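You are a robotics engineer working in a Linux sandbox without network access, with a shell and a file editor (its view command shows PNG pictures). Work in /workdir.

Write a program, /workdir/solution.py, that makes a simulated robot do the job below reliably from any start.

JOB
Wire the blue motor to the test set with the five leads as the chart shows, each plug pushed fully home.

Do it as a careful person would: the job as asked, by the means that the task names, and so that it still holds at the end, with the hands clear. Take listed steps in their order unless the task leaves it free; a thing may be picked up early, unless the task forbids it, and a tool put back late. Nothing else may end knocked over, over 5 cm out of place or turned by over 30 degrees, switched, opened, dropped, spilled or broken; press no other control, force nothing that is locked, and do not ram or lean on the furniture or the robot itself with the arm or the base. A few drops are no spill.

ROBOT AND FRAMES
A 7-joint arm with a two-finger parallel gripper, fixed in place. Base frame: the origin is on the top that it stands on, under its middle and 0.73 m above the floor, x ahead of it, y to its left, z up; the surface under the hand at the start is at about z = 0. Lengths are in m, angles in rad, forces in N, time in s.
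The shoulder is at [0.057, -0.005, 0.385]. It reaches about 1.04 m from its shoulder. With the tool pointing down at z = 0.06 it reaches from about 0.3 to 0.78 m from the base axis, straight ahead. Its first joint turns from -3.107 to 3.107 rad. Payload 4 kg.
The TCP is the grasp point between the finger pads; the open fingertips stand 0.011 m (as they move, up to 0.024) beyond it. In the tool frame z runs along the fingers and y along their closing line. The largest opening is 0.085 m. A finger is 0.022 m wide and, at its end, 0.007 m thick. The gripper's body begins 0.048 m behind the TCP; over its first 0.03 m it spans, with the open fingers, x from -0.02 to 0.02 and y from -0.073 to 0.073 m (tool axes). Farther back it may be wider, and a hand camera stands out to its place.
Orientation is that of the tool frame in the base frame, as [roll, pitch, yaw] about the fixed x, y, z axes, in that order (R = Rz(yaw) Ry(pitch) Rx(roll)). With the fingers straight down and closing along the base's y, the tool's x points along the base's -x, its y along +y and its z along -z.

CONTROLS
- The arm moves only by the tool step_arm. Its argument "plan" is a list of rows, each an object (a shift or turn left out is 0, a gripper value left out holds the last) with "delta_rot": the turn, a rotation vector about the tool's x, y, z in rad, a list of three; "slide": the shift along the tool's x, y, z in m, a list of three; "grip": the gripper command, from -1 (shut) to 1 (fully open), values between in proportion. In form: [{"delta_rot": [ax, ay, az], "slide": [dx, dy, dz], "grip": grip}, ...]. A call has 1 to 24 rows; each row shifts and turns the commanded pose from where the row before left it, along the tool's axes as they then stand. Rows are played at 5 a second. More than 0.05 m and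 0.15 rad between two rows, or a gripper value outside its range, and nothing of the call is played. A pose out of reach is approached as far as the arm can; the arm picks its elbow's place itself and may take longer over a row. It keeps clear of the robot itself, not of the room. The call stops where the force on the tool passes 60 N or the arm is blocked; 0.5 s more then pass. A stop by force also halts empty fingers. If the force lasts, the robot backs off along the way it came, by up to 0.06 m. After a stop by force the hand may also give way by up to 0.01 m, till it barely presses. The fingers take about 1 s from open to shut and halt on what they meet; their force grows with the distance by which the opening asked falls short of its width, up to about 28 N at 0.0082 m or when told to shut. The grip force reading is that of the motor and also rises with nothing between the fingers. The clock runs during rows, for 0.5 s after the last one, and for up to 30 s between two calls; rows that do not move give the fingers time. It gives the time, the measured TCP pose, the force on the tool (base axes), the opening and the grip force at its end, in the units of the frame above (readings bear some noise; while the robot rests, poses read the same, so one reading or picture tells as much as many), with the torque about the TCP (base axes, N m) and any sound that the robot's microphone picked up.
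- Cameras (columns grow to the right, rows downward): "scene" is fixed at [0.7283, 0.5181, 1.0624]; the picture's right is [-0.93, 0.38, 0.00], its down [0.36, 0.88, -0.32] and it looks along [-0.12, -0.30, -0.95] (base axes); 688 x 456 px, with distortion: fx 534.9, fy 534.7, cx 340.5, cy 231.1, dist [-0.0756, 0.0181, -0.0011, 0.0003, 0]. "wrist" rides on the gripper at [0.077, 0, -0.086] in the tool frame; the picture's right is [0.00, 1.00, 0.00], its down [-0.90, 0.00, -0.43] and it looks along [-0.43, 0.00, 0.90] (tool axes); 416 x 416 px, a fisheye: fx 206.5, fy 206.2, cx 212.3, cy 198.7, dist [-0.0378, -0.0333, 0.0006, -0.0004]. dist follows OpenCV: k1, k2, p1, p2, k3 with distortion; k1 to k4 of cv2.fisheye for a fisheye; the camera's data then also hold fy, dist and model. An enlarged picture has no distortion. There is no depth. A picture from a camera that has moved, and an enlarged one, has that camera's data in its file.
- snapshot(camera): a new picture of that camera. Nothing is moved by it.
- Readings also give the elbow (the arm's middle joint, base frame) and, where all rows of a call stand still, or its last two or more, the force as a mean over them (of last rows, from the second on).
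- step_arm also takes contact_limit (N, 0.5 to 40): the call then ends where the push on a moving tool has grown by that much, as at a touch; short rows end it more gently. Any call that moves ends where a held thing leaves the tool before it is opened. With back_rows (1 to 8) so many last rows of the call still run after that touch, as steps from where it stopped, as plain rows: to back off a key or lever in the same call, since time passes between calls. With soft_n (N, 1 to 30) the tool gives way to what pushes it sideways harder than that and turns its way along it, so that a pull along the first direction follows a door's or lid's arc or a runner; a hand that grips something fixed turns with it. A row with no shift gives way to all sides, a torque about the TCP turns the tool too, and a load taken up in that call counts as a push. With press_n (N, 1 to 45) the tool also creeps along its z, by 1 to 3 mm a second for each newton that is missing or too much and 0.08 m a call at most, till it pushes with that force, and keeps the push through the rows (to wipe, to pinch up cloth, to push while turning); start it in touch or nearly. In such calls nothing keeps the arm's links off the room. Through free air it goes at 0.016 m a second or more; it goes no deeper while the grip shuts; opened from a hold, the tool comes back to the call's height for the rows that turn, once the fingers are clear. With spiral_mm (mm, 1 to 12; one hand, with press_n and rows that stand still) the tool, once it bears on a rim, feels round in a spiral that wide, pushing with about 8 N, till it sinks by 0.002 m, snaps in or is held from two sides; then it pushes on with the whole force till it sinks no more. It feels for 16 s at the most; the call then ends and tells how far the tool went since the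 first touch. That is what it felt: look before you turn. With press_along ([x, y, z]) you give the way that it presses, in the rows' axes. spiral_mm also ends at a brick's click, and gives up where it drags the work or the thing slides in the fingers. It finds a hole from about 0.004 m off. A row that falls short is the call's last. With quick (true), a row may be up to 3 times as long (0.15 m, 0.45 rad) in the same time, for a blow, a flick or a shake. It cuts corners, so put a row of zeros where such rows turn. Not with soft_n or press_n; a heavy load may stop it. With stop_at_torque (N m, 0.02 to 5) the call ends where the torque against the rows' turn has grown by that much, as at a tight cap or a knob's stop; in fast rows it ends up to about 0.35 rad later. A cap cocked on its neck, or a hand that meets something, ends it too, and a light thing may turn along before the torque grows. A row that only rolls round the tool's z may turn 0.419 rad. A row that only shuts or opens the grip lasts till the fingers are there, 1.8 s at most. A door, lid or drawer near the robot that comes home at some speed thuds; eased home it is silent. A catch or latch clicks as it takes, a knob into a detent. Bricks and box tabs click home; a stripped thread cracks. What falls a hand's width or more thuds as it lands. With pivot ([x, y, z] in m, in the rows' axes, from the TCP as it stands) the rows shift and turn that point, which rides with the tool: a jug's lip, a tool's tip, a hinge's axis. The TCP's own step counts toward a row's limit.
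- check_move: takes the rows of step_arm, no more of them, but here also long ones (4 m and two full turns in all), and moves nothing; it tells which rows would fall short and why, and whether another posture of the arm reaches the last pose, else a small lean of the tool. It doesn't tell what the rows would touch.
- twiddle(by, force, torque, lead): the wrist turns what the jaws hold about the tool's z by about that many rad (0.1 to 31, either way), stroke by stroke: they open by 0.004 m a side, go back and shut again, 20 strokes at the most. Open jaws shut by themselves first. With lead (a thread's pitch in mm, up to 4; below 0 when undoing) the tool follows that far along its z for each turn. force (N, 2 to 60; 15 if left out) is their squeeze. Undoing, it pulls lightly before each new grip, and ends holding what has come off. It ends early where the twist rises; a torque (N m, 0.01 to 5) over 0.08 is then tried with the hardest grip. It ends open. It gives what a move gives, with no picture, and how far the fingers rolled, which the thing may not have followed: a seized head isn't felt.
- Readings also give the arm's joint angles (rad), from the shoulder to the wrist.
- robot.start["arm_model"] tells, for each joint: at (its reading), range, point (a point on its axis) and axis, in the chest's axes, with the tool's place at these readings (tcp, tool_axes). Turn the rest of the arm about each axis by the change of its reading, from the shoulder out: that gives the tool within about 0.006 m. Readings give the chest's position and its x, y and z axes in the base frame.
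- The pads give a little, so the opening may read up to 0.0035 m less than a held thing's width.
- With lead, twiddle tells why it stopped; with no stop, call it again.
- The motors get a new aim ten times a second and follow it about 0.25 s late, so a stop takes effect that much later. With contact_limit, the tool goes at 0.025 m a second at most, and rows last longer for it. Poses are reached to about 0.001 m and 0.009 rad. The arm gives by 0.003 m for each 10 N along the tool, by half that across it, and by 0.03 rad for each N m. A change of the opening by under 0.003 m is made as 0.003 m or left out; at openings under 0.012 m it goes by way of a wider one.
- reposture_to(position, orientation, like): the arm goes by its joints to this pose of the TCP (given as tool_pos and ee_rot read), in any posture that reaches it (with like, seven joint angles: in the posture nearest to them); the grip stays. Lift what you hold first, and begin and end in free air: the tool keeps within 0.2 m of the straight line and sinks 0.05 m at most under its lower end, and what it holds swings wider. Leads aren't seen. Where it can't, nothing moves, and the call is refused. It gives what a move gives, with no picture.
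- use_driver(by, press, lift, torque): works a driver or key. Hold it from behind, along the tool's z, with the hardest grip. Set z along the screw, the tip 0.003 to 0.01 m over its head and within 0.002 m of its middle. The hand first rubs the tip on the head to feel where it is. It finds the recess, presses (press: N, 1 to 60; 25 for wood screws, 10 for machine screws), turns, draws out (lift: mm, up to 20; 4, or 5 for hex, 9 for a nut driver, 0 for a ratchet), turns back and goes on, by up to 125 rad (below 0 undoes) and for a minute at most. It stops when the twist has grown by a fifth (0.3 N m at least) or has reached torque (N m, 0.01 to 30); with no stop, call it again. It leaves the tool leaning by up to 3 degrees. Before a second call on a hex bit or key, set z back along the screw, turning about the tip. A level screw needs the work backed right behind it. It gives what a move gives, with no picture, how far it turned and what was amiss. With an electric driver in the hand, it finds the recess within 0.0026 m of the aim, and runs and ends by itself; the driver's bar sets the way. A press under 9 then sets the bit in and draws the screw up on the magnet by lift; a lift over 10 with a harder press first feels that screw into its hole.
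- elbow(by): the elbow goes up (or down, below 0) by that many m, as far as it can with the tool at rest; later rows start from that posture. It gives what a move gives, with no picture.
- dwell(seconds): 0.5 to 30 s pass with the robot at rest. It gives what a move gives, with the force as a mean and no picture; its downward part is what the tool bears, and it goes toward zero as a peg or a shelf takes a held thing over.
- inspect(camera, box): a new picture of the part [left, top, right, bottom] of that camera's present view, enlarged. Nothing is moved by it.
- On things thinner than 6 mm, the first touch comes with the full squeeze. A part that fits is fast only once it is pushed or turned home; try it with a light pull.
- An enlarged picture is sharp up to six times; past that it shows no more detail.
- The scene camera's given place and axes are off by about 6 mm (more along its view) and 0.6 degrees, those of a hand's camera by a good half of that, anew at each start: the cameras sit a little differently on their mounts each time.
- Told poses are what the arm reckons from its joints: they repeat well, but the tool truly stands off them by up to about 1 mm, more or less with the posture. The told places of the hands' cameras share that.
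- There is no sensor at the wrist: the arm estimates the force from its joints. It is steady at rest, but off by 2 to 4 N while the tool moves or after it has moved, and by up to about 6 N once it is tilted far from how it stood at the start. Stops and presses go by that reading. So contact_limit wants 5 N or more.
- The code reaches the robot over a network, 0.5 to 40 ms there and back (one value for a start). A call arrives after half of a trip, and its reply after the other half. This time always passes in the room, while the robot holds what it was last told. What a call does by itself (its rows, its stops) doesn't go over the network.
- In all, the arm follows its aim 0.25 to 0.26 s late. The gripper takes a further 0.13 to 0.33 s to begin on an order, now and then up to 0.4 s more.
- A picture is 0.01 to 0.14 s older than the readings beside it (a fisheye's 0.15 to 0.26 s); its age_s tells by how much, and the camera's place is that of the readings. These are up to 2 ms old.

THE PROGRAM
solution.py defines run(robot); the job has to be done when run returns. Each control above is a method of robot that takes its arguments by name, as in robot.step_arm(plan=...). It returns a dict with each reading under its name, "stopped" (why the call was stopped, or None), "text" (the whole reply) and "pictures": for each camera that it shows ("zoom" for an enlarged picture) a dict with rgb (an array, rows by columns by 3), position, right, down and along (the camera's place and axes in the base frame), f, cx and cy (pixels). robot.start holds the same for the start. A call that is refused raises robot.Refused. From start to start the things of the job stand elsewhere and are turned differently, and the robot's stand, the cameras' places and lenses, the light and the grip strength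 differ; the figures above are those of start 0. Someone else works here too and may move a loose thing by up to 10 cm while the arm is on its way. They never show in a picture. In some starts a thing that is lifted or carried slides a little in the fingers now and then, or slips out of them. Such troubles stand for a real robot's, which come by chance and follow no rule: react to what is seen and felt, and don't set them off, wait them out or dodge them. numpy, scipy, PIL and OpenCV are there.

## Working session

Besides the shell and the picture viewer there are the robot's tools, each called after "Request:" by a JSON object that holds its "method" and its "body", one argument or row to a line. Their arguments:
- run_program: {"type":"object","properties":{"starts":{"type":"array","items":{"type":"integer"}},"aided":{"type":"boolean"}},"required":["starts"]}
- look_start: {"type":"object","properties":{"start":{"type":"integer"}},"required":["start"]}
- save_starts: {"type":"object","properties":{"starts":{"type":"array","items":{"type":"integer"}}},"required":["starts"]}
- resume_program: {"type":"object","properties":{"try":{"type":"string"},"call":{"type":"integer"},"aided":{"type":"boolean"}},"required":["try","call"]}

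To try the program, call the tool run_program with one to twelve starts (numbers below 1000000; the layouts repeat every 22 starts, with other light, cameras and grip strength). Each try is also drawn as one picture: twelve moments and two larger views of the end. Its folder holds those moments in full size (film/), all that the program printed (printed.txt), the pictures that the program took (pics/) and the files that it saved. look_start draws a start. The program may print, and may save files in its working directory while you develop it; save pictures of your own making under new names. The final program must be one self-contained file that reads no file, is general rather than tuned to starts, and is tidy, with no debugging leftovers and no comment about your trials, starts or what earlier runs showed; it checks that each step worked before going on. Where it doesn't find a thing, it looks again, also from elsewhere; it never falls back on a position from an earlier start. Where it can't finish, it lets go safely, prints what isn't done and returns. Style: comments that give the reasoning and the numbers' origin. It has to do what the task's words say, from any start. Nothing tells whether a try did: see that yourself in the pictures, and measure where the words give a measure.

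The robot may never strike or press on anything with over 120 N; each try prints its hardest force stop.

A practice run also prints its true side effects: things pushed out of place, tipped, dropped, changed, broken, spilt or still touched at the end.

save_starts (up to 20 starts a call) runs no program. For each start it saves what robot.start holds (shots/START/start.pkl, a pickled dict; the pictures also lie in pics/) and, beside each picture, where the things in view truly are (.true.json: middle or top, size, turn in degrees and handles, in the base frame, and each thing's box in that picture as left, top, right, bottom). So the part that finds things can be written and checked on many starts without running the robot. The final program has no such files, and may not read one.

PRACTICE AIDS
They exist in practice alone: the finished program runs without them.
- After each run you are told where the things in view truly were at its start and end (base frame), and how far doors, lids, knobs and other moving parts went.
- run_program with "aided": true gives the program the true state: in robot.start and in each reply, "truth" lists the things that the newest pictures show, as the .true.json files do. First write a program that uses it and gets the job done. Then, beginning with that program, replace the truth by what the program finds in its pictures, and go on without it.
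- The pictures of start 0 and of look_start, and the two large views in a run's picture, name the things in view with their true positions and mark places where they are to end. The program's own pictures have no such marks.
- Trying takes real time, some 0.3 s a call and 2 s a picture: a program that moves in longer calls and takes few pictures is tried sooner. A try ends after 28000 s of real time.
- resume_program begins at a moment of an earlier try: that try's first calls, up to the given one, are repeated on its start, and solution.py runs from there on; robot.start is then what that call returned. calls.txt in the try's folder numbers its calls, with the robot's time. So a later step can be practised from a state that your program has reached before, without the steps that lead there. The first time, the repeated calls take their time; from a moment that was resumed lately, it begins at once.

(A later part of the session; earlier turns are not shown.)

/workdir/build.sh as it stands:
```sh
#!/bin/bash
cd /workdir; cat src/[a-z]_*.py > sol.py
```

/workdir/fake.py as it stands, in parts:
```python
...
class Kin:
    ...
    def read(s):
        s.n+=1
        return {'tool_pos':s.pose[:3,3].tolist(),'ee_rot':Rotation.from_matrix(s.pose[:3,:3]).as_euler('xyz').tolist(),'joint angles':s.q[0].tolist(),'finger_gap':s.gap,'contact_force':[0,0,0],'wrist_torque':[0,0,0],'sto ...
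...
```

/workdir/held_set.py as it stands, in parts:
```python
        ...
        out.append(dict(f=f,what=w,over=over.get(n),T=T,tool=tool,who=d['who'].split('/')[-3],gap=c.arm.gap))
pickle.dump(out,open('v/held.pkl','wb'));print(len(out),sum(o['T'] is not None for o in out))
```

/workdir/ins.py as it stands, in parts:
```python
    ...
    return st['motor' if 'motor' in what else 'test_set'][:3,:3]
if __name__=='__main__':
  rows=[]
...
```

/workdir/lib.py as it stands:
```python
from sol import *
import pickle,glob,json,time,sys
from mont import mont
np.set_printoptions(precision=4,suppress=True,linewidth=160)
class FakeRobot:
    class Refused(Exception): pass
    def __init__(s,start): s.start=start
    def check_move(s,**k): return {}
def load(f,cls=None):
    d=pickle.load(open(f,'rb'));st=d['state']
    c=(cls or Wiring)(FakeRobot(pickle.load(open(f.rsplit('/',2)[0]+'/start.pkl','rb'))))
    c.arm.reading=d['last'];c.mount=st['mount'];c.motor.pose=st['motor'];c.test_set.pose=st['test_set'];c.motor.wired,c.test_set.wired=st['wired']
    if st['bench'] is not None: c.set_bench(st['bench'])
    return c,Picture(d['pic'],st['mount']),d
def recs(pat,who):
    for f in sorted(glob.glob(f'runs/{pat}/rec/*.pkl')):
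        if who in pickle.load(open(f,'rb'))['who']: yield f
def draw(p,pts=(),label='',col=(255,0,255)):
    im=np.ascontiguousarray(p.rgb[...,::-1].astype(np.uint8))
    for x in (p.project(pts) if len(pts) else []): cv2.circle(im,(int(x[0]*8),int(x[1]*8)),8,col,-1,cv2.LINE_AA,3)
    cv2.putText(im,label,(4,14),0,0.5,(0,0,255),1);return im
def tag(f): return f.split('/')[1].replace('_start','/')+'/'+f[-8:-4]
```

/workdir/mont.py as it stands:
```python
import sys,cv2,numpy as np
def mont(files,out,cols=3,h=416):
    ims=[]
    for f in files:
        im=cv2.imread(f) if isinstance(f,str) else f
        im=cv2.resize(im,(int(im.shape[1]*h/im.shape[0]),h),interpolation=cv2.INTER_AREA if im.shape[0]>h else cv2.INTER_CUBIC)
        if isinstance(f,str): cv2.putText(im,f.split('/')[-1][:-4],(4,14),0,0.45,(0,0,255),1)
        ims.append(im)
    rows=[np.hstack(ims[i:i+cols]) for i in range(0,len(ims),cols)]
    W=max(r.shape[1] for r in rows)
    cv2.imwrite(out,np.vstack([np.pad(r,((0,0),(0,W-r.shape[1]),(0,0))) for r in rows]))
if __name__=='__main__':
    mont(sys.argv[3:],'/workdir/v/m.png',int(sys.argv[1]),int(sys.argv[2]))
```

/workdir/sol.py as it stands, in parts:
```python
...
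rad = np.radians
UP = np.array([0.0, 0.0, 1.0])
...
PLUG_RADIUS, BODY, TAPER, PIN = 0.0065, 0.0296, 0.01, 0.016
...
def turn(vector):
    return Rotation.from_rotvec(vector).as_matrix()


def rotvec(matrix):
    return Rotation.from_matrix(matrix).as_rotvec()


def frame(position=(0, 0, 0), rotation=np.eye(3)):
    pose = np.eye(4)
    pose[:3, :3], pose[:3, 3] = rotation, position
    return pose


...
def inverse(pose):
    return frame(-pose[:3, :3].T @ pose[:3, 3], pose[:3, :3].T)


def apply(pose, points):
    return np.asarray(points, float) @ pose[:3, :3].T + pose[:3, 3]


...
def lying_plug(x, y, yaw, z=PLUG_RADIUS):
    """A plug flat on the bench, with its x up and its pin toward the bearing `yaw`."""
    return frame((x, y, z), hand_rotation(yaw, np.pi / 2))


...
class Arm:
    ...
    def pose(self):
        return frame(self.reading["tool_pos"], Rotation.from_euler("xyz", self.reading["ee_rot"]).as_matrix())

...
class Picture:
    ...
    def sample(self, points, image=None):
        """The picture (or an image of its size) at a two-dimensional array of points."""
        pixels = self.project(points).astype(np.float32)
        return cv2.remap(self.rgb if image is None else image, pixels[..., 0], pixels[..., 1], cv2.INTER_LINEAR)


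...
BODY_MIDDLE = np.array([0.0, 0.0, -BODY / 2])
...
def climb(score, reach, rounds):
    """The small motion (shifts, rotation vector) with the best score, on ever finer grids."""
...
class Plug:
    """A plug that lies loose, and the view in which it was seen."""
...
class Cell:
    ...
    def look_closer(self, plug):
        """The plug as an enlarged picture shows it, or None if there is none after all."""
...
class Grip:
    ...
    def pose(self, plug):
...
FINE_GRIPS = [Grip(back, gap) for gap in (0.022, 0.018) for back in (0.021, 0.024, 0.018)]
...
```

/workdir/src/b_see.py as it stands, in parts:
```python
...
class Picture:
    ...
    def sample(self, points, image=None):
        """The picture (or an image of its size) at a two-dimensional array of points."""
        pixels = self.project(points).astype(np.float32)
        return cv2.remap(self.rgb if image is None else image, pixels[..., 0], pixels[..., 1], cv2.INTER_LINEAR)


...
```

View /workdir/v/m.png

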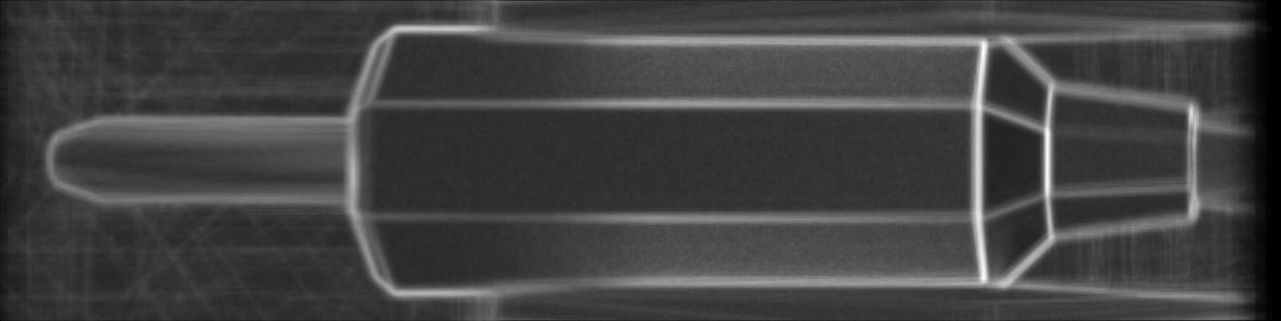

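```bash
cd /workdir; cat > t.py <<'E'
from lib import *
PIN=0.017
PROFILE = [(0.0011, PIN), (PLUG_RADIUS, 0.0), (PLUG_RADIUS, -BODY), (0.0038, -0.0327), (0.0029, -0.0398)]
def fit_held(picture, plug, gap):
    tip = plug @ frame(UP * PIN)
    eye = apply(inverse(plug), picture.pose[:3, 3]) - BODY_MIDDLE
    arc = rad(np.linspace(-50, 50, 8))
    edges = [np.c_[1.03*r * np.cos(arc), r * np.sin(arc), np.full(8, z)] for r, z in PROFILE]
    edges += [np.c_[np.zeros(8), np.tile([-r, r], 4), np.linspace(*span, 8)]
              for r, span in ((0.002, (0.005, 0.013)), (gap/2, (-0.006, -0.001)))]
    points = np.vstack(edges) - UP * PIN
    across = np.repeat([UP] * 5 + [(0, 1, 0)] * 2, 8, axis=0)
    pixel = np.linalg.norm(eye) / picture.focal[0]
    def motions(changes):
        return changes[:, :3] + changes[:, :1] * UP * eye[2] / eye[0], turn(changes[:, 3:])
    def score(changes, width, count):
        shifts, turns = motions(changes)
        one, other = (picture.sample(apply(tip, (points + side * width * across)[:8*count] @ turns.transpose(0, 2, 1) + shifts[:, None]), smooth) for side in (-1, 1))
        strengths = np.sqrt(np.linalg.norm(one - other, axis=2)).reshape(len(changes), count, 8).mean(2)
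        depth = shifts[:, 0] - (PIN + 0.021) * changes[:, 4]
        return np.log(strengths+0.1).sum(1) - 0.1*(depth / 0.004) ** 2
    smooth = cv2.GaussianBlur(np.sqrt(picture.rgb), (0, 0), 0.6 * 0.0003 / pixel)
    trials = np.array([(x, 0, z, 0, swing, 0) for x in np.arange(-0.012, 0.0121, 0.0015) for z in np.arange(-0.018, 0.009, 0.0003) for swing in rad(np.arange(-20, 21, 4))])
    trials = trials[np.abs(trials[:,0]-(PIN+0.021)*trials[:,4])<0.007]
    best = trials[score(trials, 0.0003,5).argmax()]
    best = best + climb(lambda ch: score(best+ch, 0.0003,7),(0.0015,0.0015,0.0003,0,rad(4),0),2)
    smooth = cv2.GaussianBlur(np.sqrt(picture.rgb), (0, 0), 0.6 * 0.0002 / pixel)
    best = best + climb(lambda ch: score(best+ch, 0.0002,7),(0.0008,0.0003,0.0002,0,rad(2),0),4)
    shift, rotation = motions(best[None])
    return tip @ frame(shift[0], rotation[0]) @ frame(-UP * PIN), score(best[None],0.0002,7)[0]
H=pickle.load(open('v/held.pkl','rb'))
P=lying_plug(.5,0,0);meant=inverse(FINE_GRIPS[0].pose(P))@P
np.set_printoptions(precision=1);R=[];t0=time.time()
for h in H:
    if h['over'] is None: continue
    c,p,d=load(h['f']);nom=h['tool']@meant;pl,sc=fit_held(p,nom,max(h['gap'],.013))
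    rel=inverse(nom)@pl;loc=apply(inverse(nom),h['T']['centre'])*1000
    err=apply(rel,(0,0,-.0115))*1000-loc;tilt=np.degrees(np.arccos(-pl[2,2]));sw=np.degrees(rotvec(rel[:3,:3])[1])
    R.append(np.r_[err,tilt-h['T'].get('tilt',0),sw,sc,h['T'].get('tilt',0)])
    if abs(R[-1][3])>1.8 or abs(err[0])>1.5 or h['T'].get('tilt',0)>4: print(tag(h['f']),h['what'][:6],'old',h['over'],'tip',apply(rel,UP*PIN)*1000-UP*17,'swing %.1f true %d'%(sw,h['T'].get('tilt',0)),'err',err,'%.1f'%sc)
R=np.array(R);g=R[:,-1]<20;np.set_printoptions(precision=2);print(np.median(R[g],0),R[g].std(0),(time.time()-t0)/len(R))
for k in range(5): print(k,np.percentile(R[R[:,-1]==k,4],[5,25,50,75,95]))
print(np.percentile(R[g,5],[0,2,10,50]))
E
python t.py
```

```text
017/22/0293 yellow old [-0.6  0.3  0.9] tip [3.6 0.2 1.2] swing 6.9 true 1 err [ 0.6  0.5 -0.8] 5.7
017/22/0372 yellow old [-0.5  0.4  1.3] tip [2.5 0.4 1.8] swing 6.1 true 1 err [ 0.5  0.7 -0.6] 5.0
017/22/0500 green  old [-0.8 -0.   1.2] tip [ 3.4 -0.   1.5] swing 7.5 true 0 err [ 0.7 -0.   0.3] 4.6
017/22/0550 blue m old [-0.2  0.3 -0.1] tip [ 6.5  0.1 -0.1] swing 10.9 true 1 err [ 1.   0.7 -0.9] 4.0
017/22/0686 red te old [ 1.   0.3 -1.5] tip [10.5  0.  -1.8] swing 14.1 true 5 err [ 3.5 -0.3 -0.3] 3.4
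017/22/0767 red te old [ 1.5 -0.3 -0.1] tip [ 6.  -0.3  0.3] swing 9.2 true 4 err [ 0.9 -0.5 -1. ] 5.4
017/25/0105 black  old [-0.1  0.6  0. ] tip [5.6 0.6 0.1] swing 9.9 true 0 err [ 1.4  0.7 -0.8] 4.7
017/25/0262 yellow old [6.5 0.1 0.3] tip [-4.1 -0.7  4.6] swing 0.1 true 31 err [-6.3 -0.1  1. ] 2.5
017/25/0312 yellow old [0.7 0.5 0. ] tip [5.8 0.7 0.2] swing 6.0 true 1 err [ 2.4  1.6 -0.2] 5.2
017/25/0388 yellow old [-2.2  0.7  0.3] tip [ 5.8  0.8 -2.8] swing 9.8 true 0 err [ 1.3  2.4 -1. ] 3.6
017/25/0441 green  old [-0.5  0.4 -0.1] tip [ 4.9  0.5 -0.1] swing 4.9 true 0 err [ 3.4  0.9 -1.2] 4.8
017/25/0488 green  old [-0.2  0.5 -0.4] tip [ 6.9  0.6 -0.3] swing 7.2 true 1 err [ 2.5  2.6 -0.7] 4.5
017/25/0531 blue m old [-0.1  0.8  0.2] tip [4.9 0.8 0.4] swing 9.7 true 0 err [ 0.7  0.9 -0.4] 4.8
017/25/0694 red mo old [-0.8  0.7  0.4] tip [4.  0.8 0.6] swing 8.6 true 0 err [ 0.1  0.9 -0.8] 5.0
017/25/0760 red te old [1.1 0.5 0.1] tip [5.8 0.5 0.4] swing 9.1 true 3 err [ 0.2  2.1 -0.8] 5.8
017/25/0912 red te old [0.5 0.6 0.6] tip [3.8 0.7 1.1] swing 7.5 true 1 err [-0.7  2.6 -0.2] 5.3
017/26/0101 black  old [1.3 0.3 0. ] tip [4.2 0.2 0.5] swing 6.6 true 2 err [ 1.   0.2 -0.7] 5.6
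017/26/0163 black  old [ 0.5  0.1 -1.1] tip [ 8.4  0.2 -1.2] swing 12.0 true 4 err [ 3.   0.4 -0.6] 4.0
017/26/0223 yellow old [0.8 0.1 0.2] tip [4.6 0.2 0.5] swing 7.1 true 3 err [ 1.5  0.  -0.7] 5.2
017/26/0415 green  old [ 2.  -0.2 -2. ] tip [ 4.2 -0.4 -1.5] swing 6.9 true 4 err [ 1.  -0.5 -0.5] 5.1
017/26/0476 blue m old [0.9 0.1 0.4] tip [4.1 0.2 0.9] swing 6.5 true 2 err [ 0.9  0.  -0.9] 5.6
017/28/0210 black  old [-0.2 -0.5  0.3] tip [ 1.7 -0.3  0.5] swing 2.9 true 1 err [-0.1 -0.1 -0.2] 4.3
017/28/0259 yellow old [-0.4 -0.1  0.9] tip [3.4 0.1 1.3] swing 6.9 true 1 err [ 0.2  0.5 -0.5] 4.2
017/28/0347 yellow old [-0.4 -0.  -0.2] tip [ 7.5  0.  -0.6] swing 4.1 true 0 err [ 6.  -0.1 -0.9] 4.1
017/28/0395 green  old [0.2 0.1 1.3] tip [3.  0.1 1.8] swing 6.5 true 1 err [-0.4 -0.5 -0.6] 4.6
017/28/0549 green  old [ 0.8 -0.2  0.1] tip [ 5.4 -0.5  0.4] swing 9.4 true 2 err [ 0.8 -0.1 -0. ] 4.3
017/28/0744 blue t old [ 0.3 -0.1 -0.1] tip [ 5.4 -0.2  0.2] swing 9.6 true 1 err [ 0.3  0.3 -0.7] 3.8
017/28/0786 red mo old [-0.3  0.   0.4] tip [5.4 0.2 0.6] swing 10.5 true 1 err [ 0.6  0.1 -0.1] 3.9
017/30/0123 black  old [-0.4  0.4  0.1] tip [ 6.8  0.3 -0.1] swing 11.4 true 0 err [ 1.1  0.1 -0.4] 3.5
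017/30/0273 black  old [-1.1  0.7 -1.2] tip [ 3.1 -0.2 -4.2] swing 5.2 true 2 err [ 1.2  0.2 -0.2] 2.7
017/30/0319 yellow old [-0.3  0.3  1.8] tip [2.9 0.4 2.2] swing 5.9 true 0 err [-0.1 -0.   0.1] 4.6
017/30/0446 yellow old [-0.4  0.2 -0.1] tip [ 7.3  0.1 -0.2] swing 4.5 true 1 err [ 6.1 -0.2 -1.3] 3.4
017/30/0568 green  old [ 2.2 -0.2  1.4] tip [ 4.4 -0.2  1.5] swing 3.6 true 1 err [ 0.7 -0.2 -0.4] 4.8
017/30/0637 blue m old [0.3 0.7 0.6] tip [6.1 0.7 0.7] swing 5.4 true 0 err [ 3.5 -0.  -1.1] 4.3
017/31/0422 yellow old [-0.1  0.2  0.5] tip [5.3 0.3 0.7] swing 9.1 true 0 err [ 1.4  0.5 -0.1] 4.3
017/31/0557 green  old [-0.8 -0.3  1.3] tip [ 4.4 -0.3  1.4] swing 8.1 true 1 err [ 0.4 -0.6 -0.5] 4.4
017/34/0145 black  old [ 0.   0.2 -0.1] tip [ 6.6  0.3 -0. ] swing 11.5 true 0 err [ 0.6  0.6 -0.9] 3.1
017/34/0500 black  old [ 1.  -0.1 -1.5] tip [ 1.9  0.  -1. ] swing 4.0 true 5 err [-0.3  0.7 -0.8] 4.6
017/34/0548 yellow old [ 0.5  0.  -0.6] tip [ 7.2 -0.  -0.5] swing 12.0 true 3 err [ 1.2  0.4 -0.8] 3.9
017/34/0615 yellow old [ 1.3  0.2 -2.2] tip [ 2.6  0.5 -2.6] swing -1.2 true 4 err [ 2.6  0.5 -2.2] 3.8
017/34/0782 yellow old [-0.6  0.   1. ] tip [3.3 0.1 1.3] swing 6.5 true 1 err [-0.4 -0.  -0.7] 4.6
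017/34/1210 green  old [ 1.7  0.2 -0.1] tip [5.  0.2 0.5] swing 8.1 true 4 err [ 0.5 -0.3 -1.2] 5.2
017/34/1256 green  old [ 1.5  0.2 -0.3] tip [5.7 0.2 0.2] swing 9.2 true 3 err [ 1.4  0.2 -1.4] 4.7
017/34/1301 green  old [-1.1 -0.   1.6] tip [2.2 0.  2. ] swing 5.6 true 0 err [ 0.2  0.5 -0.1] 4.9
017/34/1348 green  old [0.1 0.4 0.7] tip [4.4 0.2 1. ] swing 8.5 true 1 err [-0.3  0.4 -0.4] 4.3
017/34/1396 green  old [-0.6 -0.   1.4] tip [2.5 0.1 1.6] swing 4.7 true 0 err [ 0.1  0.2 -0.4] 5.1
017/34/2112 red te old [-0.4  0.   0.3] tip [ 5.1 -0.   0.6] swing 9.4 true 1 err [ 0.8  0.4 -0.4] 4.1
017/36/0133 black  old [ 3.3 -0.   0.2] tip [ 5.6 -0.2  0.8] swing 6.1 true 1 err [-0.2 -0.4 -0.3] 5.0
017/36/0272 yellow old [-0.  -0.1  0.5] tip [5.9 0.  0.7] swing 10.8 true 0 err [ 0.4  0.  -0.9] 3.9
017/36/0354 yellow old [-1.6  0.   0.6] tip [5.7 0.  0.6] swing 7.4 true 1 err [ 2.4 -0.7 -0.9] 3.8
017/36/0399 green  old [1.8 0.3 0.3] tip [5.7 0.4 0.8] swing 8.5 true 3 err [ 1.4  0.3 -0.5] 4.7
017/36/0473 green  old [ 1.6  0.1 -0.7] tip [ 8.2  0.  -0.5] swing 12.7 true 4 err [ 2.3 -0.1 -0.9] 3.8
017/36/0550 green  old [1.  0.2 0.3] tip [5.4 0.2 0.6] swing 8.6 true 0 err [-0.   0.2 -0.2] 4.5
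017/36/0689 blue t old [ 0.1 -0.5  1.1] tip [ 3.5 -0.4  1.6] swing 6.9 true 1 err [ 0.7 -0.9 -0. ] 4.8
018/22/0109 black  old [-0.6  0.   1. ] tip [ 4.3 -0.1  1.3] swing 8.1 true 0 err [ 0.6 -0.4 -0.6] 4.3
018/22/0233 yellow old [-1.2 -0.  -0.1] tip [ 7.3 -0.  -0.2] swing 6.7 true 1 err [ 5.2  0.3 -0.1] 3.7
018/22/0281 yellow old [ 2.7 -0.2  0. ] tip [ 5.7 -0.2  0.8] swing 9.8 true 8 err [-0.4  0.6 -1.1] 6.7
018/22/0298 yellow old [ 3.2  0.1 -0. ] tip [ 5.8 -0.1  0.8] swing 9.6 true 7 err [-0.4  0.2 -0.6] 6.2
018/22/0420 green  old [ 0.6  0.  -0. ] tip [ 6.9 -0.1  0.2] swing 10.8 true 3 err [ 1.9 -0.2 -0.5] 4.4
018/22/0570 red te old [0.4 0.1 1. ] tip [3.6 0.2 1.5] swing 7.1 true 2 err [ 0.9 -0.7 -0.2] 5.2
018/23/0153 black  old [-0.3  0.4 -0.3] tip [ 7.8  0.5 -0.6] swing 12.7 true 1 err [ 1.5  1.1 -0.4] 3.5
018/23/0221 yellow old [-0.1  0.1  0.6] tip [ 5.  -0.   0.9] swing 8.8 true 1 err [ 0.5  0.  -0.3] 5.0
018/23/0259 yellow old [-0.3  0.3  0.3] tip [6.8 0.5 0.2] swing 11.2 true 1 err [ 0.9  0.3 -0.5] 3.7
018/23/0344 green  old [-0.3  0.2  0.5] tip [1.5 0.2 0.6] swing 3.1 true 1 err [ 0.1  0.4 -0.5] 4.6
018/23/0380 blue t old [-0.2  0.2  0.1] tip [ 6.8  0.3 -0. ] swing 4.6 true 1 err [ 4.1  0.2 -1.4] 5.7
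018/23/0505 red mo old [-0.6  0.4 -0. ] tip [ 7.   0.6 -0.2] swing 5.0 true 1 err [ 4.5  0.1 -1.1] 3.8
018/25/0107 black  old [-0.3  0.5 -0.7] tip [ 1.8  0.5 -0.4] swing 4.6 true 1 err [-1.1  1.5 -1.3] 4.6
018/25/0204 yellow old [ 1.6  0.2 -1.6] tip [ 8.6  0.3 -1.4] swing 12.4 true 7 err [ 1.8  1.3 -1.2] 5.9
018/25/0219 yellow old [ 0.8  0.6 -1.4] tip [ 9.3  0.7 -1.3] swing 9.8 true 4 err [ 3.7  0.9 -0.2] 4.3
018/25/0260 yellow old [-0.3  0.5  1. ] tip [2.2 0.5 1.5] swing 5.5 true 0 err [ 0.2  1.2 -1. ] 5.8
018/25/0307 green  old [ 1.   0.4 -0.9] tip [ 7.5  0.5 -0.7] swing 10.8 true 4 err [ 1.1  2.  -1.8] 5.0
018/25/0354 green  old [ 1.7  0.7 -0.3] tip [4.7 0.9 0.3] swing 7.5 true 3 err [ 0.5  0.9 -1.2] 5.8
018/25/0433 blue t old [-8.  -0.2  3.5] tip [-4.4  0.2  0.2] swing -9.9 true 12 err [-2.5  1.9 -1.2] 4.0
018/25/0504 blue t old [ 0.2  0.8 -0.7] tip [ 6.9  1.6 -0.7] swing 4.8 true 1 err [ 3.3  2.4 -1.7] 5.0
018/25/0548 blue m old [-0.2  0.4  0.8] tip [2.7 0.4 1.3] swing 6.2 true 1 err [-0.1  0.4 -0.2] 5.3
018/25/0678 red mo old [-0.1  0.7  1. ] tip [2.7 0.9 1.4] swing 6.1 true 1 err [-0.1  1.4 -0.7] 5.0
018/26/0145 black  old [-0.3  0.2  0.2] tip [4.9 0.3 0.4] swing 8.2 true 0 err [ 0.8  0.1 -0.3] 4.5
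018/26/0191 yellow old [ 2.7  0.1 -0.5] tip [5.  0.1 3.3] swing 8.0 true 5 err [ 1.2  0.5 -0.9] 6.0
018/26/0267 yellow old [ 0.4 -0.   1. ] tip [3.2 0.1 1.3] swing 5.1 true 0 err [ 0.8 -0.2 -1. ] 5.3
018/26/0386 green  old [0.2 0.2 0.1] tip [4.7 0.2 0.4] swing 8.2 true 1 err [ 0.2  0.2 -1. ] 4.4
018/26/0521 blue m old [0.8 0.2 0.5] tip [3.5 0.3 0.9] swing 6.0 true 2 err [ 0.1  0.2 -0.8] 6.0
018/26/0615 red mo old [-0.   0.3  1.4] tip [2.1 0.4 1.7] swing 4.0 true 1 err [ 0.  -0.  -0.8] 5.9
018/27/0108 black  old [-0.1 -0.2 -1.1] tip [ 9.6 -0.  -1.2] swing 7.1 true 1 err [ 5.3  0.2 -1.3] 2.8
018/27/0260 yellow old [0.4 0.1 0.2] tip [5.8 0.1 0.4] swing 4.8 true 1 err [ 3.4 -0.3 -1.1] 5.3
018/27/0409 blue t old [ 0.6  0.1 -1.1] tip [ 8.9 -0.1 -1. ] swing 6.6 true 1 err [ 4.8  0.2 -1.2] 4.7
018/27/0460 blue m old [0.1 0.3 1.6] tip [2.4 0.5 1.9] swing 4.2 true 1 err [ 0.9 -0.1 -1.2] 5.2
018/27/0547 red mo old [0.2 0.2 0.6] tip [5.1 0.3 0.8] swing 5.4 true 1 err [ 2.2 -0.6 -0.9] 5.4
018/28/0102 black  old [-0.9  0.2 -0.2] tip [0.9 0.1 0. ] swing 3.0 true 1 err [-0.7 -0.1 -0.9] 4.2
018/28/0180 black  old [4.9 0.4 0.4] tip [3.9 0.6 1.8] swing 5.9 true 9 err [-1.2  0.4 -1.1] 4.5
018/28/0230 yellow old [-0.6  0.  -0.6] tip [ 8.5  0.1 -1. ] swing 5.9 true 0 err [ 6.1 -0.2 -1.3] 3.8
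018/28/0273 yellow old [-0.4  0.1  1.3] tip [3.5 0.2 1.8] swing 7.5 true 0 err [-0.5 -0.1 -0.3] 4.9
018/28/0319 green  old [-0.5  0.1 -0.7] tip [ 0.2 -0.2 -0.2] swing 3.5 true 1 err [-1.6  0.2 -0.6] 4.2
018/28/0586 red mo old [-0.8 -0.1  0.4] tip [5.5 0.  0.4] swing 6.3 true 0 err [ 2.6  0.4 -0.7] 3.7
018/34/0109 black  old [ 2.4 -0.  -2.4] tip [ 5.7  0.  -1.8] swing 9.2 true 7 err [ 0.2  0.6 -1.1] 4.4
018/34/1001 green  old [0.4 0.4 0.2] tip [7.9 0.3 0.1] swing 12.8 true 1 err [ 2.   0.1 -0.2] 3.7
018/34/1050 blue t old [ 0.8 -0.2 -0.9] tip [ 3.9 -0.3 -0.3] swing 6.9 true 3 err [ 0.3 -0.3 -1.2] 4.5
021/24/0181 black  old [ 0.9 -0.4  0.4] tip [ 5.1 -0.1  0.8] swing 8.1 true 1 err [ 1.  -0.6 -1.2] 4.4
021/24/0268 yellow old [ 0.  -0.3 -0.2] tip [ 7.8 -0.5 -0.1] swing 6.9 true 0 err [ 4.8 -0.4 -0.9] 4.5
021/24/0493 red te old [-0.5 -0.4  0. ] tip [ 7.6 -0.6 -0.2] swing 11.2 true 1 err [ 2.2  0.1 -1.9] 3.3
021/30/0120 black  old [ 7.2  0.  -0. ] tip [-5.1  0.2  1.8] swing -12.2 true 13 err [-2.5  0.3 -0.4] 3.2
021/30/0180 black  old [-3.6  0.9  9.9] tip [-9.1  1.   7.4] swing -19.8 true 7 err [ 1.7  0.7 24.7] -1.6
021/30/0193 black  old [-4.3  1.5 10.8] tip [-7.5 -0.1  6.6] swing -19.9 true 7 err [ 3.  -0.6 23.9] -1.6
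021/30/0241 black  old [-0.1 -0.  -1.4] tip [ 2.7 -0.1 -1.3] swing 3.9 true 1 err [ 0.6  0.2 -0.4] 3.6
021/30/0377 black  old [-0.6  0.4  0. ] tip [ 6.7  0.4 -0.2] swing 11.7 true 1 err [ 0.9  0.4 -0.8] 3.2
021/30/0468 yellow old [0.4 0.4 0.4] tip [5.9 0.3 0.5] swing 4.5 true 1 err [ 4.   0.5 -0.5] 4.0
021/30/0512 green  old [ 1.3  0.1 -0.3] tip [ 6.7 -0.  -0.1] swing 5.1 true 2 err [ 4.1  0.5 -1.1] 4.5
021/30/0565 green  old [-0.4  0.6  2.3] tip [1.3 0.8 2.7] swing 4.2 true 1 err [-0.3  0.6 -0.7] 5.1
021/30/0709 blue m old [-2.2  0.4 -1.1] tip [-2.3  0.7 -2. ] swing -4.6 true 6 err [-0.8  0.3 -0.8] 3.0
021/31/0135 black  old [ 1.5 -0.9 -7.1] tip [15.4 -0.4 -3.6] swing 13.6 true 65 err [ 2.  -0.3  3.6] 1.8
021/31/0296 black  old [-6.7 -0.7  2.6] tip [-4.5  0.  -0.4] swing -10.4 true 12 err [-1.8 -0.1  0. ] 3.9
021/31/0584 green  old [ 2.3 -0.5  0.6] tip [ 5.6 -0.6  1. ] swing 7.1 true 4 err [ 0.5 -0.9 -0.8] 5.3
021/31/0634 green  old [ 0.  -0.2  0.4] tip [ 6.1 -0.2  0.5] swing 10.2 true 1 err [ 1.1 -0.6 -0.3] 3.7
021/31/0914 blue t old [-2.3 -0.3  1.8] tip [-0.9  0.   0.8] swing -3.8 true 6 err [-1.6  0.6 -0.4] 4.4
021/31/0928 blue t old [-2.5 -0.4  1.7] tip [-1.2 -0.1 -0.1] swing -6.9 true 6 err [-0.1 -0.  -0.6] 4.3
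021/31/0945 blue t old [-2.3 -0.3  1.3] tip [-1.9 -0.2 -0.2] swing -6.0 true 6 err [-1.2 -0.3 -0.4] 4.4
021/31/1004 blue t old [-8.7 -0.5  4.2] tip [-5.8 -0.2  0.6] swing -11.6 true 12 err [-2. -0. -0.] 4.3
021/33/0108 black  old [ 1.2 -0.1 -0.2] tip [ 6.8 -0.1  0.1] swing 9.6 true 2 err [ 2.   0.3 -0.7] 6.0
021/33/0206 black  old [ 1.6  0.3 -0.9] tip [ 8.7  0.2 -0.9] swing 11.9 true 2 err [ 2.7  0.6 -0.6] 4.2
021/33/0300 yellow old [-0.8 -0.2  0.6] tip [5.3 0.1 0.6] swing 8.8 true 2 err [ 1.1  0.1 -0.9] 3.9
021/33/0434 blue t old [ 0.5  0.2 -2. ] tip [10.9  0.1 -2. ] swing 9.1 true 2 err [ 6.   0.7 -0.7] 3.1
021/33/0485 blue m old [ 3.1  0.2 -0.7] tip [ 7.7  0.3 -0.2] swing 10.9 true 6 err [ 1.7  0.  -1. ] 5.5
021/33/0501 blue m old [ 2.2  0.1 -1.4] tip [ 8.9 -0.  -1.2] swing 11.5 true 5 err [ 2.2 -0.5 -0.8] 4.4
021/33/0657 red mo old [ 2.  -1.  -1.1] tip [ 8.7  0.  -0.8] swing 9.7 true 3 err [ 3.4 -0.1 -1.3] 4.9
021/34/0111 black  old [-0.8  0.  -1.6] tip [ 1.  -0.  -1.2] swing 3.9 true 0 err [-1.   0.3 -0.4] 4.5
021/34/0230 black  old [ 0.5  0.6 -0.2] tip [ 6.   0.7 -0. ] swing 10.4 true 0 err [ 1.5  0.7 -1.1] 4.0
021/34/0319 yellow old [-0.1  0.2 -0.3] tip [ 6.8  0.2 -0.3] swing 11.9 true 1 err [ 1.3  0.4 -0.3] 3.8
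021/34/0362 green  old [-0.3 -0.   0.6] tip [ 4.6 -0.1  0.9] swing 8.5 true 1 err [ 0.1  0.1 -0.5] 4.7
021/34/0407 green  old [0.2 0.2 0.1] tip [4.8 0.1 0.4] swing 8.6 true 0 err [ 0.2  0.4 -1.2] 3.9
021/34/0460 blue t old [-0.3  0.2  1.4] tip [2.9 0.1 1.8] swing 6.0 true 0 err [-0.6 -0.1 -0.1] 5.3
021/34/0549 blue m old [0.2 0.1 0.7] tip [3.9 0.1 1. ] swing 7.0 true 1 err [-0.6  0.7 -0.7] 4.7
021/36/0315 yellow old [ 1.3 -0.   0.1] tip [6.6 0.1 0.5] swing 10.9 true 3 err [ 1.   0.5 -0.9] 4.1
021/36/0460 blue t old [-0.3 -0.1  1. ] tip [ 6.5 -0.3  0.6] swing 2.6 true 1 err [ 5.7 -0.8 -1.5] 4.8
021/38/0114 black  old [1.6 0.1 1.3] tip [2.3 0.1 2. ] swing 5.1 true 7 err [-2.  -0.  -0.8] 5.7
021/38/0190 black  old [-0.5  0.4  0.4] tip [5.8 0.3 0.3] swing 9.6 true 1 err [ 1.6 -0.9 -0.5] 3.4
021/38/0250 yellow old [-10.2  -0.5   5.1] tip [14.5  1.2 -3.5] swing 14.0 true 63 err [5.  1.  4.2] 2.5
021/38/0328 yellow old [3.8 0.1 0.4] tip [3.4 0.2 1.3] swing 8.6 true 11 err [-3.3  0.1 -0.7] 4.9
021/38/0344 yellow old [ 0.4 -0.4  1.1] tip [10.8  0.7 -2.1] swing 0.6 true 44 err [7.6 0.6 9. ] 0.8
021/38/0358 yellow old [ 3.6 -0.6  8.2] tip [-9.9  1.7  6.9] swing -19.9 true 51 err [-2.5  1.4 19.9] -0.8
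021/38/0424 yellow old [ 8.3 -0.3  1.8] tip [12.3 -0.3 -2.7] swing 8.5 true 22 err [ 1.3 -1.6 -7.2] 2.6
021/38/0467 yellow old [-0.7  0.2  0.4] tip [4.6 0.2 0.5] swing 7.1 true 1 err [ 0.9 -0.5 -0.5] 4.3
021/38/0519 yellow old [-0.2  0.1 -0.4] tip [ 7.7 -0.2 -0.4] swing 6.6 true 2 err [ 3.3 -0.5 -0.7] 4.0
021/38/0558 green  old [ 0.4 -0.3 -0.2] tip [ 6.8 -0.4 -0. ] swing 9.6 true 4 err [ 1.5  0.  -0.4] 4.7
021/38/0601 green  old [0.6 0.3 0.3] tip [4.6 0.4 0.7] swing 7.9 true 2 err [ 0.8 -0.6  0.4] 4.6
021/38/0655 blue t old [-0.7 -0.1  1.7] tip [ 2.4 -0.   1.9] swing 4.9 true 0 err [-1.2 -0.3 -0.7] 5.1
021/38/0702 blue m old [-0.7  0.2  1.4] tip [2.7 0.3 1.7] swing 6.1 true 0 err [ 0.3 -0.3  0.6] 4.9
021/38/0748 red te old [-0.8  0.   0.3] tip [5.9 0.2 0.2] swing 10.0 true 1 err [ 0.6  0.2 -0.7] 3.8
021/38/0796 red mo old [-0.7  0.2  0.2] tip [11.7  0.8 -2.5] swing 7.4 true 0 err [ 8.3 -0.2 -3. ] 3.2
[ 0.38  0.08 -0.85  3.13  4.5   4.58  1.  ] [1.63 0.61 2.37 3.86 5.29 0.91 2.29] 0.17855688432852426
0 [-0.63  0.09  4.81  7.5  10.47]
1 [-0.63  0.12  2.62  6.87 11.1 ]
2 [-1.74 -0.5   5.63  7.69  9.61]
3 [ 1.32  3.87  8.    9.62 11.27]
4 [ 1.94  7.    9.25 10.25 12.38]
[-1.59  3.1   3.68  4.58]
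```

```bash
cd /workdir; sed -i 's/pixels\[..., 0\], pixels\[..., 1\], cv2.INTER_LINEAR)/pixels[..., 0], pixels[..., 1],\n                         cv2.INTER_LINEAR, borderMode=cv2.BORDER_REPLICATE)/' src/b_see.py; grep -n "sample(" src/*.py | wc -l; ./build.sh; sed -i "s/if abs(R\[-1\]\[3\])>1.8 or abs(err\[0\])>1.5 or h\['T'\].get('tilt',0)>4:/if abs(R[-1][3])>2.5 and h['T'].get('tilt',0)<20:/" t.py; python t.py | tail -40
```

```text
12
017/25/0694 red mo old [-0.8  0.7  0.4] tip [0.5 0.8 0.7] swing 3.4 true 0 err [-0.8  0.9 -1. ] 5.3
017/26/0415 green  old [ 2.  -0.2 -2. ] tip [ 4.2 -0.4 -1.5] swing 6.9 true 4 err [ 1.  -0.5 -0.5] 5.1
017/30/0273 black  old [-1.1  0.7 -1.2] tip [ 3.1 -0.2 -4.2] swing 5.2 true 2 err [ 1.2  0.2 -0.2] 2.7
017/31/0557 green  old [-0.8 -0.3  1.3] tip [ 0.6 -0.3  1.5] swing 2.9 true 1 err [-0.8 -0.7 -0.7] 4.5
017/34/1256 green  old [ 1.5  0.2 -0.3] tip [3.9 0.2 0.3] swing 6.9 true 3 err [ 0.8  0.2 -1.4] 4.7
018/25/0107 black  old [-0.3  0.5 -0.7] tip [ 1.8  0.5 -0.4] swing 4.6 true 1 err [-1.1  1.5 -1.3] 4.6
018/25/0678 red mo old [-0.1  0.7  1. ] tip [1.6 0.6 1.4] swing 4.7 true 1 err [-0.5  1.2 -0.8] 4.4
018/28/0102 black  old [-0.9  0.2 -0.2] tip [0.9 0.1 0. ] swing 3.0 true 1 err [-0.7 -0.1 -0.9] 4.2
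018/28/0180 black  old [4.9 0.4 0.4] tip [2.7 0.5 2. ] swing 6.3 true 9 err [-2.6  0.4 -0.9] 2.2
018/28/0319 green  old [-0.5  0.1 -0.7] tip [ 0.2 -0.2 -0.2] swing 3.5 true 1 err [-1.6  0.2 -0.6] 4.2
018/34/1050 blue t old [ 0.8 -0.2 -0.9] tip [ 3.9 -0.3 -0.3] swing 6.9 true 3 err [ 0.3 -0.3 -1.2] 4.5
021/24/0493 red te old [-0.5 -0.4  0. ] tip [ 2.7 -0.6  0.3] swing 5.8 true 1 err [ 0.   0.1 -1.8] 4.3
021/30/0180 black  old [-3.6  0.9  9.9] tip [-14.    0.5   7.9] swing -21.0 true 7 err [-2.7  0.3 25.4] -3.4
021/30/0193 black  old [-4.3  1.5 10.8] tip [-11.8   2.8   6.9] swing -23.6 true 7 err [ 0.4  2.3 24.9] -3.2
021/30/0241 black  old [-0.1 -0.  -1.4] tip [ 2.7 -0.1 -1.3] swing 3.9 true 1 err [ 0.6  0.2 -0.4] 3.6
021/31/0914 blue t old [-2.3 -0.3  1.8] tip [-0.9  0.   0.8] swing -3.8 true 6 err [-1.6  0.6 -0.4] 4.4
021/34/0111 black  old [-0.8  0.  -1.6] tip [ 1.  -0.  -1.2] swing 3.9 true 0 err [-1.   0.3 -0.4] 4.5
021/38/0328 yellow old [3.8 0.1 0.4] tip [2.2 0.2 1.4] swing 7.1 true 11 err [-3.8 -0.  -0.7] 2.4
[-0.01  0.07 -1.03 -0.09  0.13  4.45  1.  ] [0.77 0.62 2.45 1.78 3.44 0.97 2.29] 0.19511534969011943
0 [-1.91 -0.53 -0.25  0.25  1.09]
1 [-1.07 -0.37  0.12  0.62  3.07]
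2 [-1.87 -0.84  0.31  2.22  2.49]
3 [0.75 2.   2.69 3.44 6.87]
4 [2.88 3.25 3.75 4.56 6.25]
[-3.42  2.61  3.7   4.45]
```

```bash
cd /workdir; cat > t.py <<'E'
from lib import *
PIN=0.017
def fit_held(picture, plug, gap, V):
    tip = plug @ frame(UP * PIN)
    eye = apply(inverse(plug), picture.pose[:3, 3]) - BODY_MIDDLE
    PROFILE = [(0.0011, PIN,50), (PLUG_RADIUS, 0.0001,13), (PLUG_RADIUS, -BODY,50), (0.0038, -0.0327,50), (0.0029, -0.0398,50)]
    PROFILE += V.get('more',[]);n=len(PROFILE)
    edges = [np.c_[1.02*r * np.cos(arc), r * np.sin(arc), np.full(8, z)] for r, z, a in PROFILE for arc in [rad(np.linspace(-a,a,8))]]
    edges += [np.c_[np.zeros(8), np.tile([-r, r], 4), np.linspace(*span, 8)]
              for r, span in ((0.002, (0.005, 0.013)), (gap/2, (-0.006, -0.001)))]
    points = np.vstack(edges) - UP * PIN
    across = np.repeat([UP] * n + [(0, 1, 0)] * 2, 8, axis=0)
    pixel = np.linalg.norm(eye) / picture.focal[0]
    def motions(changes):
        return changes[:, :3] + changes[:, :1] * UP * eye[2] / eye[0], turn(changes[:, 3:])
    def score(changes, width, count):
        shifts, turns = motions(changes)
        one, other = (picture.sample(apply(tip, (points + side * width * across)[:8*count] @ turns.transpose(0, 2, 1) + shifts[:, None]), smooth) for side in (-1, 1))
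        strengths = np.sqrt(np.linalg.norm(one - other, axis=2)).reshape(len(changes), count, 8).mean(2)
        depth = shifts[:, 0] - (PIN + 0.021) * changes[:, 4]
        return np.log(strengths+V.get('eps',.3)).sum(1) - V.get('pd',.1)*(depth / 0.004) ** 2 - V.get('ps',0)*np.abs(changes[:,4])/rad(10)
    smooth = cv2.GaussianBlur(np.sqrt(picture.rgb), (0, 0), 0.6 * 0.0003 / pixel)
    trials = np.array([(x+(PIN+0.021)*swing, 0, z, 0, swing, 0) for x in np.arange(-0.003, 0.0061, 0.001) for z in np.arange(-0.018, 0.009, 0.0003) for swing in rad(np.arange(-21, 22, 1.5))])
    best = trials[score(trials, 0.0003,n).argmax()]
    best = best + climb(lambda ch: score(best+ch, 0.0003,n+2),(0.0008,0.0015,0.0002,0,rad(2),0),2)
    smooth = cv2.GaussianBlur(np.sqrt(picture.rgb), (0, 0), 0.6 * 0.0002 / pixel)
    best = best + climb(lambda ch: score(best+ch, 0.0002,n+2),(0.0006,0.0003,0.0002,0,rad(1.5),0),3)
    shift, rotation = motions(best[None])
    return tip @ frame(shift[0], rotation[0]) @ frame(-UP * PIN), score(best[None],0.0002,n+2)[0]
H=pickle.load(open('v/held.pkl','rb'))
P=lying_plug(.5,0,0);meant=inverse(FINE_GRIPS[0].pose(P))@P
D=[(h,load(h['f'])[1]) for h in H if h['over'] is not None]
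def ev(V,show=False):
  R=[];np.set_printoptions(precision=1)
  for h,p in D:
    nom=h['tool']@meant;pl,sc=fit_held(p,nom,max(h['gap'],.013),V)
    rel=inverse(nom)@pl;loc=apply(inverse(nom),h['T']['centre'])*1000
    err=apply(rel,(0,0,-.0105))*1000-loc;sw=np.degrees(rotvec(rel[:3,:3])[1]);T=h['T'].get('tilt',0)
    R.append(np.r_[err,abs(sw)-T,sw,sc,T,apply(rel,UP*PIN)[0]*1000-loc[0],h['over'][0]-loc[0]])
    if show and (abs(R[-1][3])>2.5 or sc<3.6): print(tag(h['f']),h['what'][:6],'old',h['over'],'tip',apply(rel,UP*PIN)*1000-UP*17,'swing %.1f true %d'%(sw,T),'err',err,'%.1f'%sc)
  R=np.array(R);g=R[:,6]<=1;m=(R[:,6]>2)&(R[:,6]<20);np.set_printoptions(precision=2)
  print(V,'flat: swing',R[g,4].mean().round(2),R[g,4].std().round(2),'tip',R[g,7].mean().round(2),R[g,7].std().round(2),'old',R[g,8].std().round(2),'| swung err',np.percentile(R[m,3],[5,25,50,75,95]))
if __name__=='__main__':
  for V in eval(sys.argv[1]): ev(V,len(sys.argv)>2)
E
(python t.py "[{},{'more':[(.0065,.0001,55)]}]" & python t.py "[{'ps':.3,'pd':.3},{'ps':.3,'pd':.3,'more':[(.0065,.0001,55)]}]"; wait)
```

```text
{} flat: swing 0.4 1.33 tip 0.04 0.7 old 0.61 | swung err [-3.15 -0.97 -0.    0.62  4.09]
{'more': [(0.0065, 0.0001, 55)]} flat: swing 0.42 1.3 tip -0.0 0.64 old 0.61 | swung err [-2.64 -0.81 -0.19  0.19  4.42]
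{'ps': 0.3, 'pd': 0.3} flat: swing 0.37 1.11 tip 0.07 0.65 old 0.61 | swung err [-4.21 -1.37 -0.31  0.06  3.51]
{'ps': 0.3, 'pd': 0.3, 'more': [(0.0065, 0.0001, 55)]} flat: swing 0.28 0.88 tip -0.03 0.54 old 0.61 | swung err [-3.97 -1.22 -0.31 -0.    3.8 ]
```

```bash
cd /workdir; python t.py "[{'ps':.3,'pd':.3,'more':[(.0065,.0001,55)]}]" 1 | cut -c1-130
```

```text
017/25/0262 yellow old [6.5 0.1 0.3] tip [-5.2 -0.8  4.4] swing -1.6 true 31 err [-6.7 -0.1  1.9] 1.2
017/25/0694 red mo old [-0.8  0.7  0.4] tip [0.3 0.8 0.7] swing 3.4 true 0 err [-1.   0.9  0.1] 6.7
017/26/0415 green  old [ 2.  -0.2 -2. ] tip [ 4.2 -0.4 -1.5] swing 7.2 true 4 err [ 0.9 -0.4  0.5] 6.2
017/30/0273 black  old [-1.1  0.7 -1.2] tip [ 2.9 -0.2 -4.2] swing 5.5 true 2 err [0.9 0.2 0.8] 4.2
017/34/1256 green  old [ 1.5  0.2 -0.3] tip [3.8 0.2 0.3] swing 7.4 true 3 err [ 0.5  0.2 -0.4] 6.0
018/25/0107 black  old [-0.3  0.5 -0.7] tip [ 1.5  0.5 -0.4] swing 4.6 true 1 err [-1.4  1.5 -0.3] 6.0
018/25/0433 blue t old [-8.  -0.2  3.5] tip [-5.1  0.2  0.5] swing -9.1 true 12 err [-3.7  1.9 -0. ] 5.3
018/28/0180 black  old [4.9 0.4 0.4] tip [3.3 0.5 1.8] swing 4.7 true 9 err [-1.1  0.4 -0.2] 4.1
018/34/1050 blue t old [ 0.8 -0.2 -0.9] tip [ 3.6 -0.3 -0.3] swing 7.1 true 3 err [ 0.  -0.3 -0.2] 5.8
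021/30/0180 black  old [-3.6  0.9  9.9] tip [-12.4   0.4   7.4] swing -21.2 true 7 err [-1.3  0.2 25.8] -1.1
021/30/0193 black  old [-4.3  1.5 10.8] tip [-7.2  0.1 -2.9] swing -7.8 true 7 err [-2.8 -0.3 14. ] 0.0
021/31/0135 black  old [ 1.5 -0.9 -7.1] tip [ 6.1 -0.1 -0.2] swing 3.4 true 65 err [-2.2 -0.   7.3] 1.3
021/31/0914 blue t old [-2.3 -0.3  1.8] tip [-1.1 -0.   0.8] swing -3.4 true 6 err [-2.   0.5  0.6] 5.8
021/31/0928 blue t old [-2.5 -0.4  1.7] tip [-0.6 -0.1  1. ] swing -1.4 true 6 err [-2.3 -0.1  1.3] 5.4
021/34/0111 black  old [-0.8  0.  -1.6] tip [ 0.7 -0.  -1.2] swing 3.4 true 0 err [-1.   0.3  0.5] 6.0
021/38/0114 black  old [1.6 0.1 1.3] tip [1.5 0.1 2. ] swing 3.8 true 7 err [-2.1 -0.   0.1] 4.8
021/38/0250 yellow old [-10.2  -0.5   5.1] tip [1.1 1.9 0.9] swing -0.1 true 63 err [-1.5  1.6  8.7] 1.2
021/38/0328 yellow old [3.8 0.1 0.4] tip [2.6 0.2 1.3] swing 3.8 true 11 err [-1.7 -0.   0.1] 3.4
021/38/0344 yellow old [ 0.4 -0.4  1.1] tip [ 0.  -0.4  1.3] swing 0.0 true 44 err [-2.9 -0.5 13.4] 0.6
021/38/0358 yellow old [ 3.6 -0.6  8.2] tip [ 1.2 -0.4 -0.9] swing -1.6 true 51 err [-0.4 -0.7 11.5] 0.8
021/38/0424 yellow old [ 8.3 -0.3  1.8] tip [17.4 -0.3  1.7] swing 21.2 true 22 err [ 0.7 -1.6 -0.2] 3.3
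{'ps': 0.3, 'pd': 0.3, 'more': [(0.0065, 0.0001, 55)]} flat: swing 0.28 0.88 tip -0.03 0.54 old 0.61 | swung err [-3.97 -1.22 -0.3
```

```bash
cd /workdir; cp t.py held_eval.py; cat > t.py <<'E'
from lib import *
# close looks against the truth
R=[];ims=[]
for pat in('018*','021*'):
  for f in recs(pat,'look_closer'):
    c,p,d=load(f);log=open(f.rsplit('/',2)[0]+'/log.txt').read().split('\n');n=int(f[-8:-4])
    i=[k for k,l in enumerate(log) if l.startswith(f'{n} pic')][0];col=[l for l in log[:i] if l.startswith('DBG =====')]
    if not col: continue
    col=col[-1].split()[2]
    mid=p.pose[:3,3]-p.pose[:3,2]*(p.pose[2,3]-.0065)/p.pose[2,2]
    T=min([t for t in d['truth'] if t['name']==col+' plug'],key=lambda t:np.linalg.norm(t['centre']-mid),default=None)
    if T is None or np.linalg.norm(T['centre']-mid)>.05: continue
    R.append(dict(f=f,col=col,T=T,mid=mid,again='look_again' in d['who']))
pickle.dump(R,open('v/close.pkl','wb'));print(len(R))
E
python t.py; cat > close_eval.py <<'E'
from lib import *
R=pickle.load(open('v/close.pkl','rb'));ims=[];E=[]
for r in R:
    c,p,d=load(r['f']);c.enlarge=lambda pts:p;T=r['T']
    s=c.look_closer(Plug(r['col'],lying_plug(*T['centre'][:2],0)@frame(-BODY_MIDDLE),1,None))
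    e=s and apply(inverse(s.pose),T['centre'])*1000+(0,0,10.5)
    if s is None or abs(e[2])>4 or abs(e[1])>3:
        print(tag(r['f']),r['col'],r['again'],e if s is None else (e.round(1),round(s.likeness,2)),T['centre'][2])
        ims.append(cv2.resize(draw(p,apply(s.pose,[(0,0,z) for z in np.linspace(-BODY,PIN,30)]) if s else (),tag(r['f'])),(300,300)))
    else: E.append(e)
print(len(E),np.mean(E,0),np.std(E,0));mont(ims,'v/m.png',6,300)
E
python close_eval.py
```

```text
193
021/30/0272 black True (array([ -0.5,  -1.2, -13.7]), np.float32(0.6)) 0.006
021/31/0160 black True None 0.007
021/31/0177 black True (array([  0.5,   0. , -18. ]), np.float32(0.41)) 0.007
021/31/0194 black True None 0.007
021/31/0826 blue False (array([ 0.5, -0.8, -9.2]), np.float32(0.76)) 0.007
188 [-0.0851  0.0769  0.5266] [0.9157 0.614  0.696 ]
```

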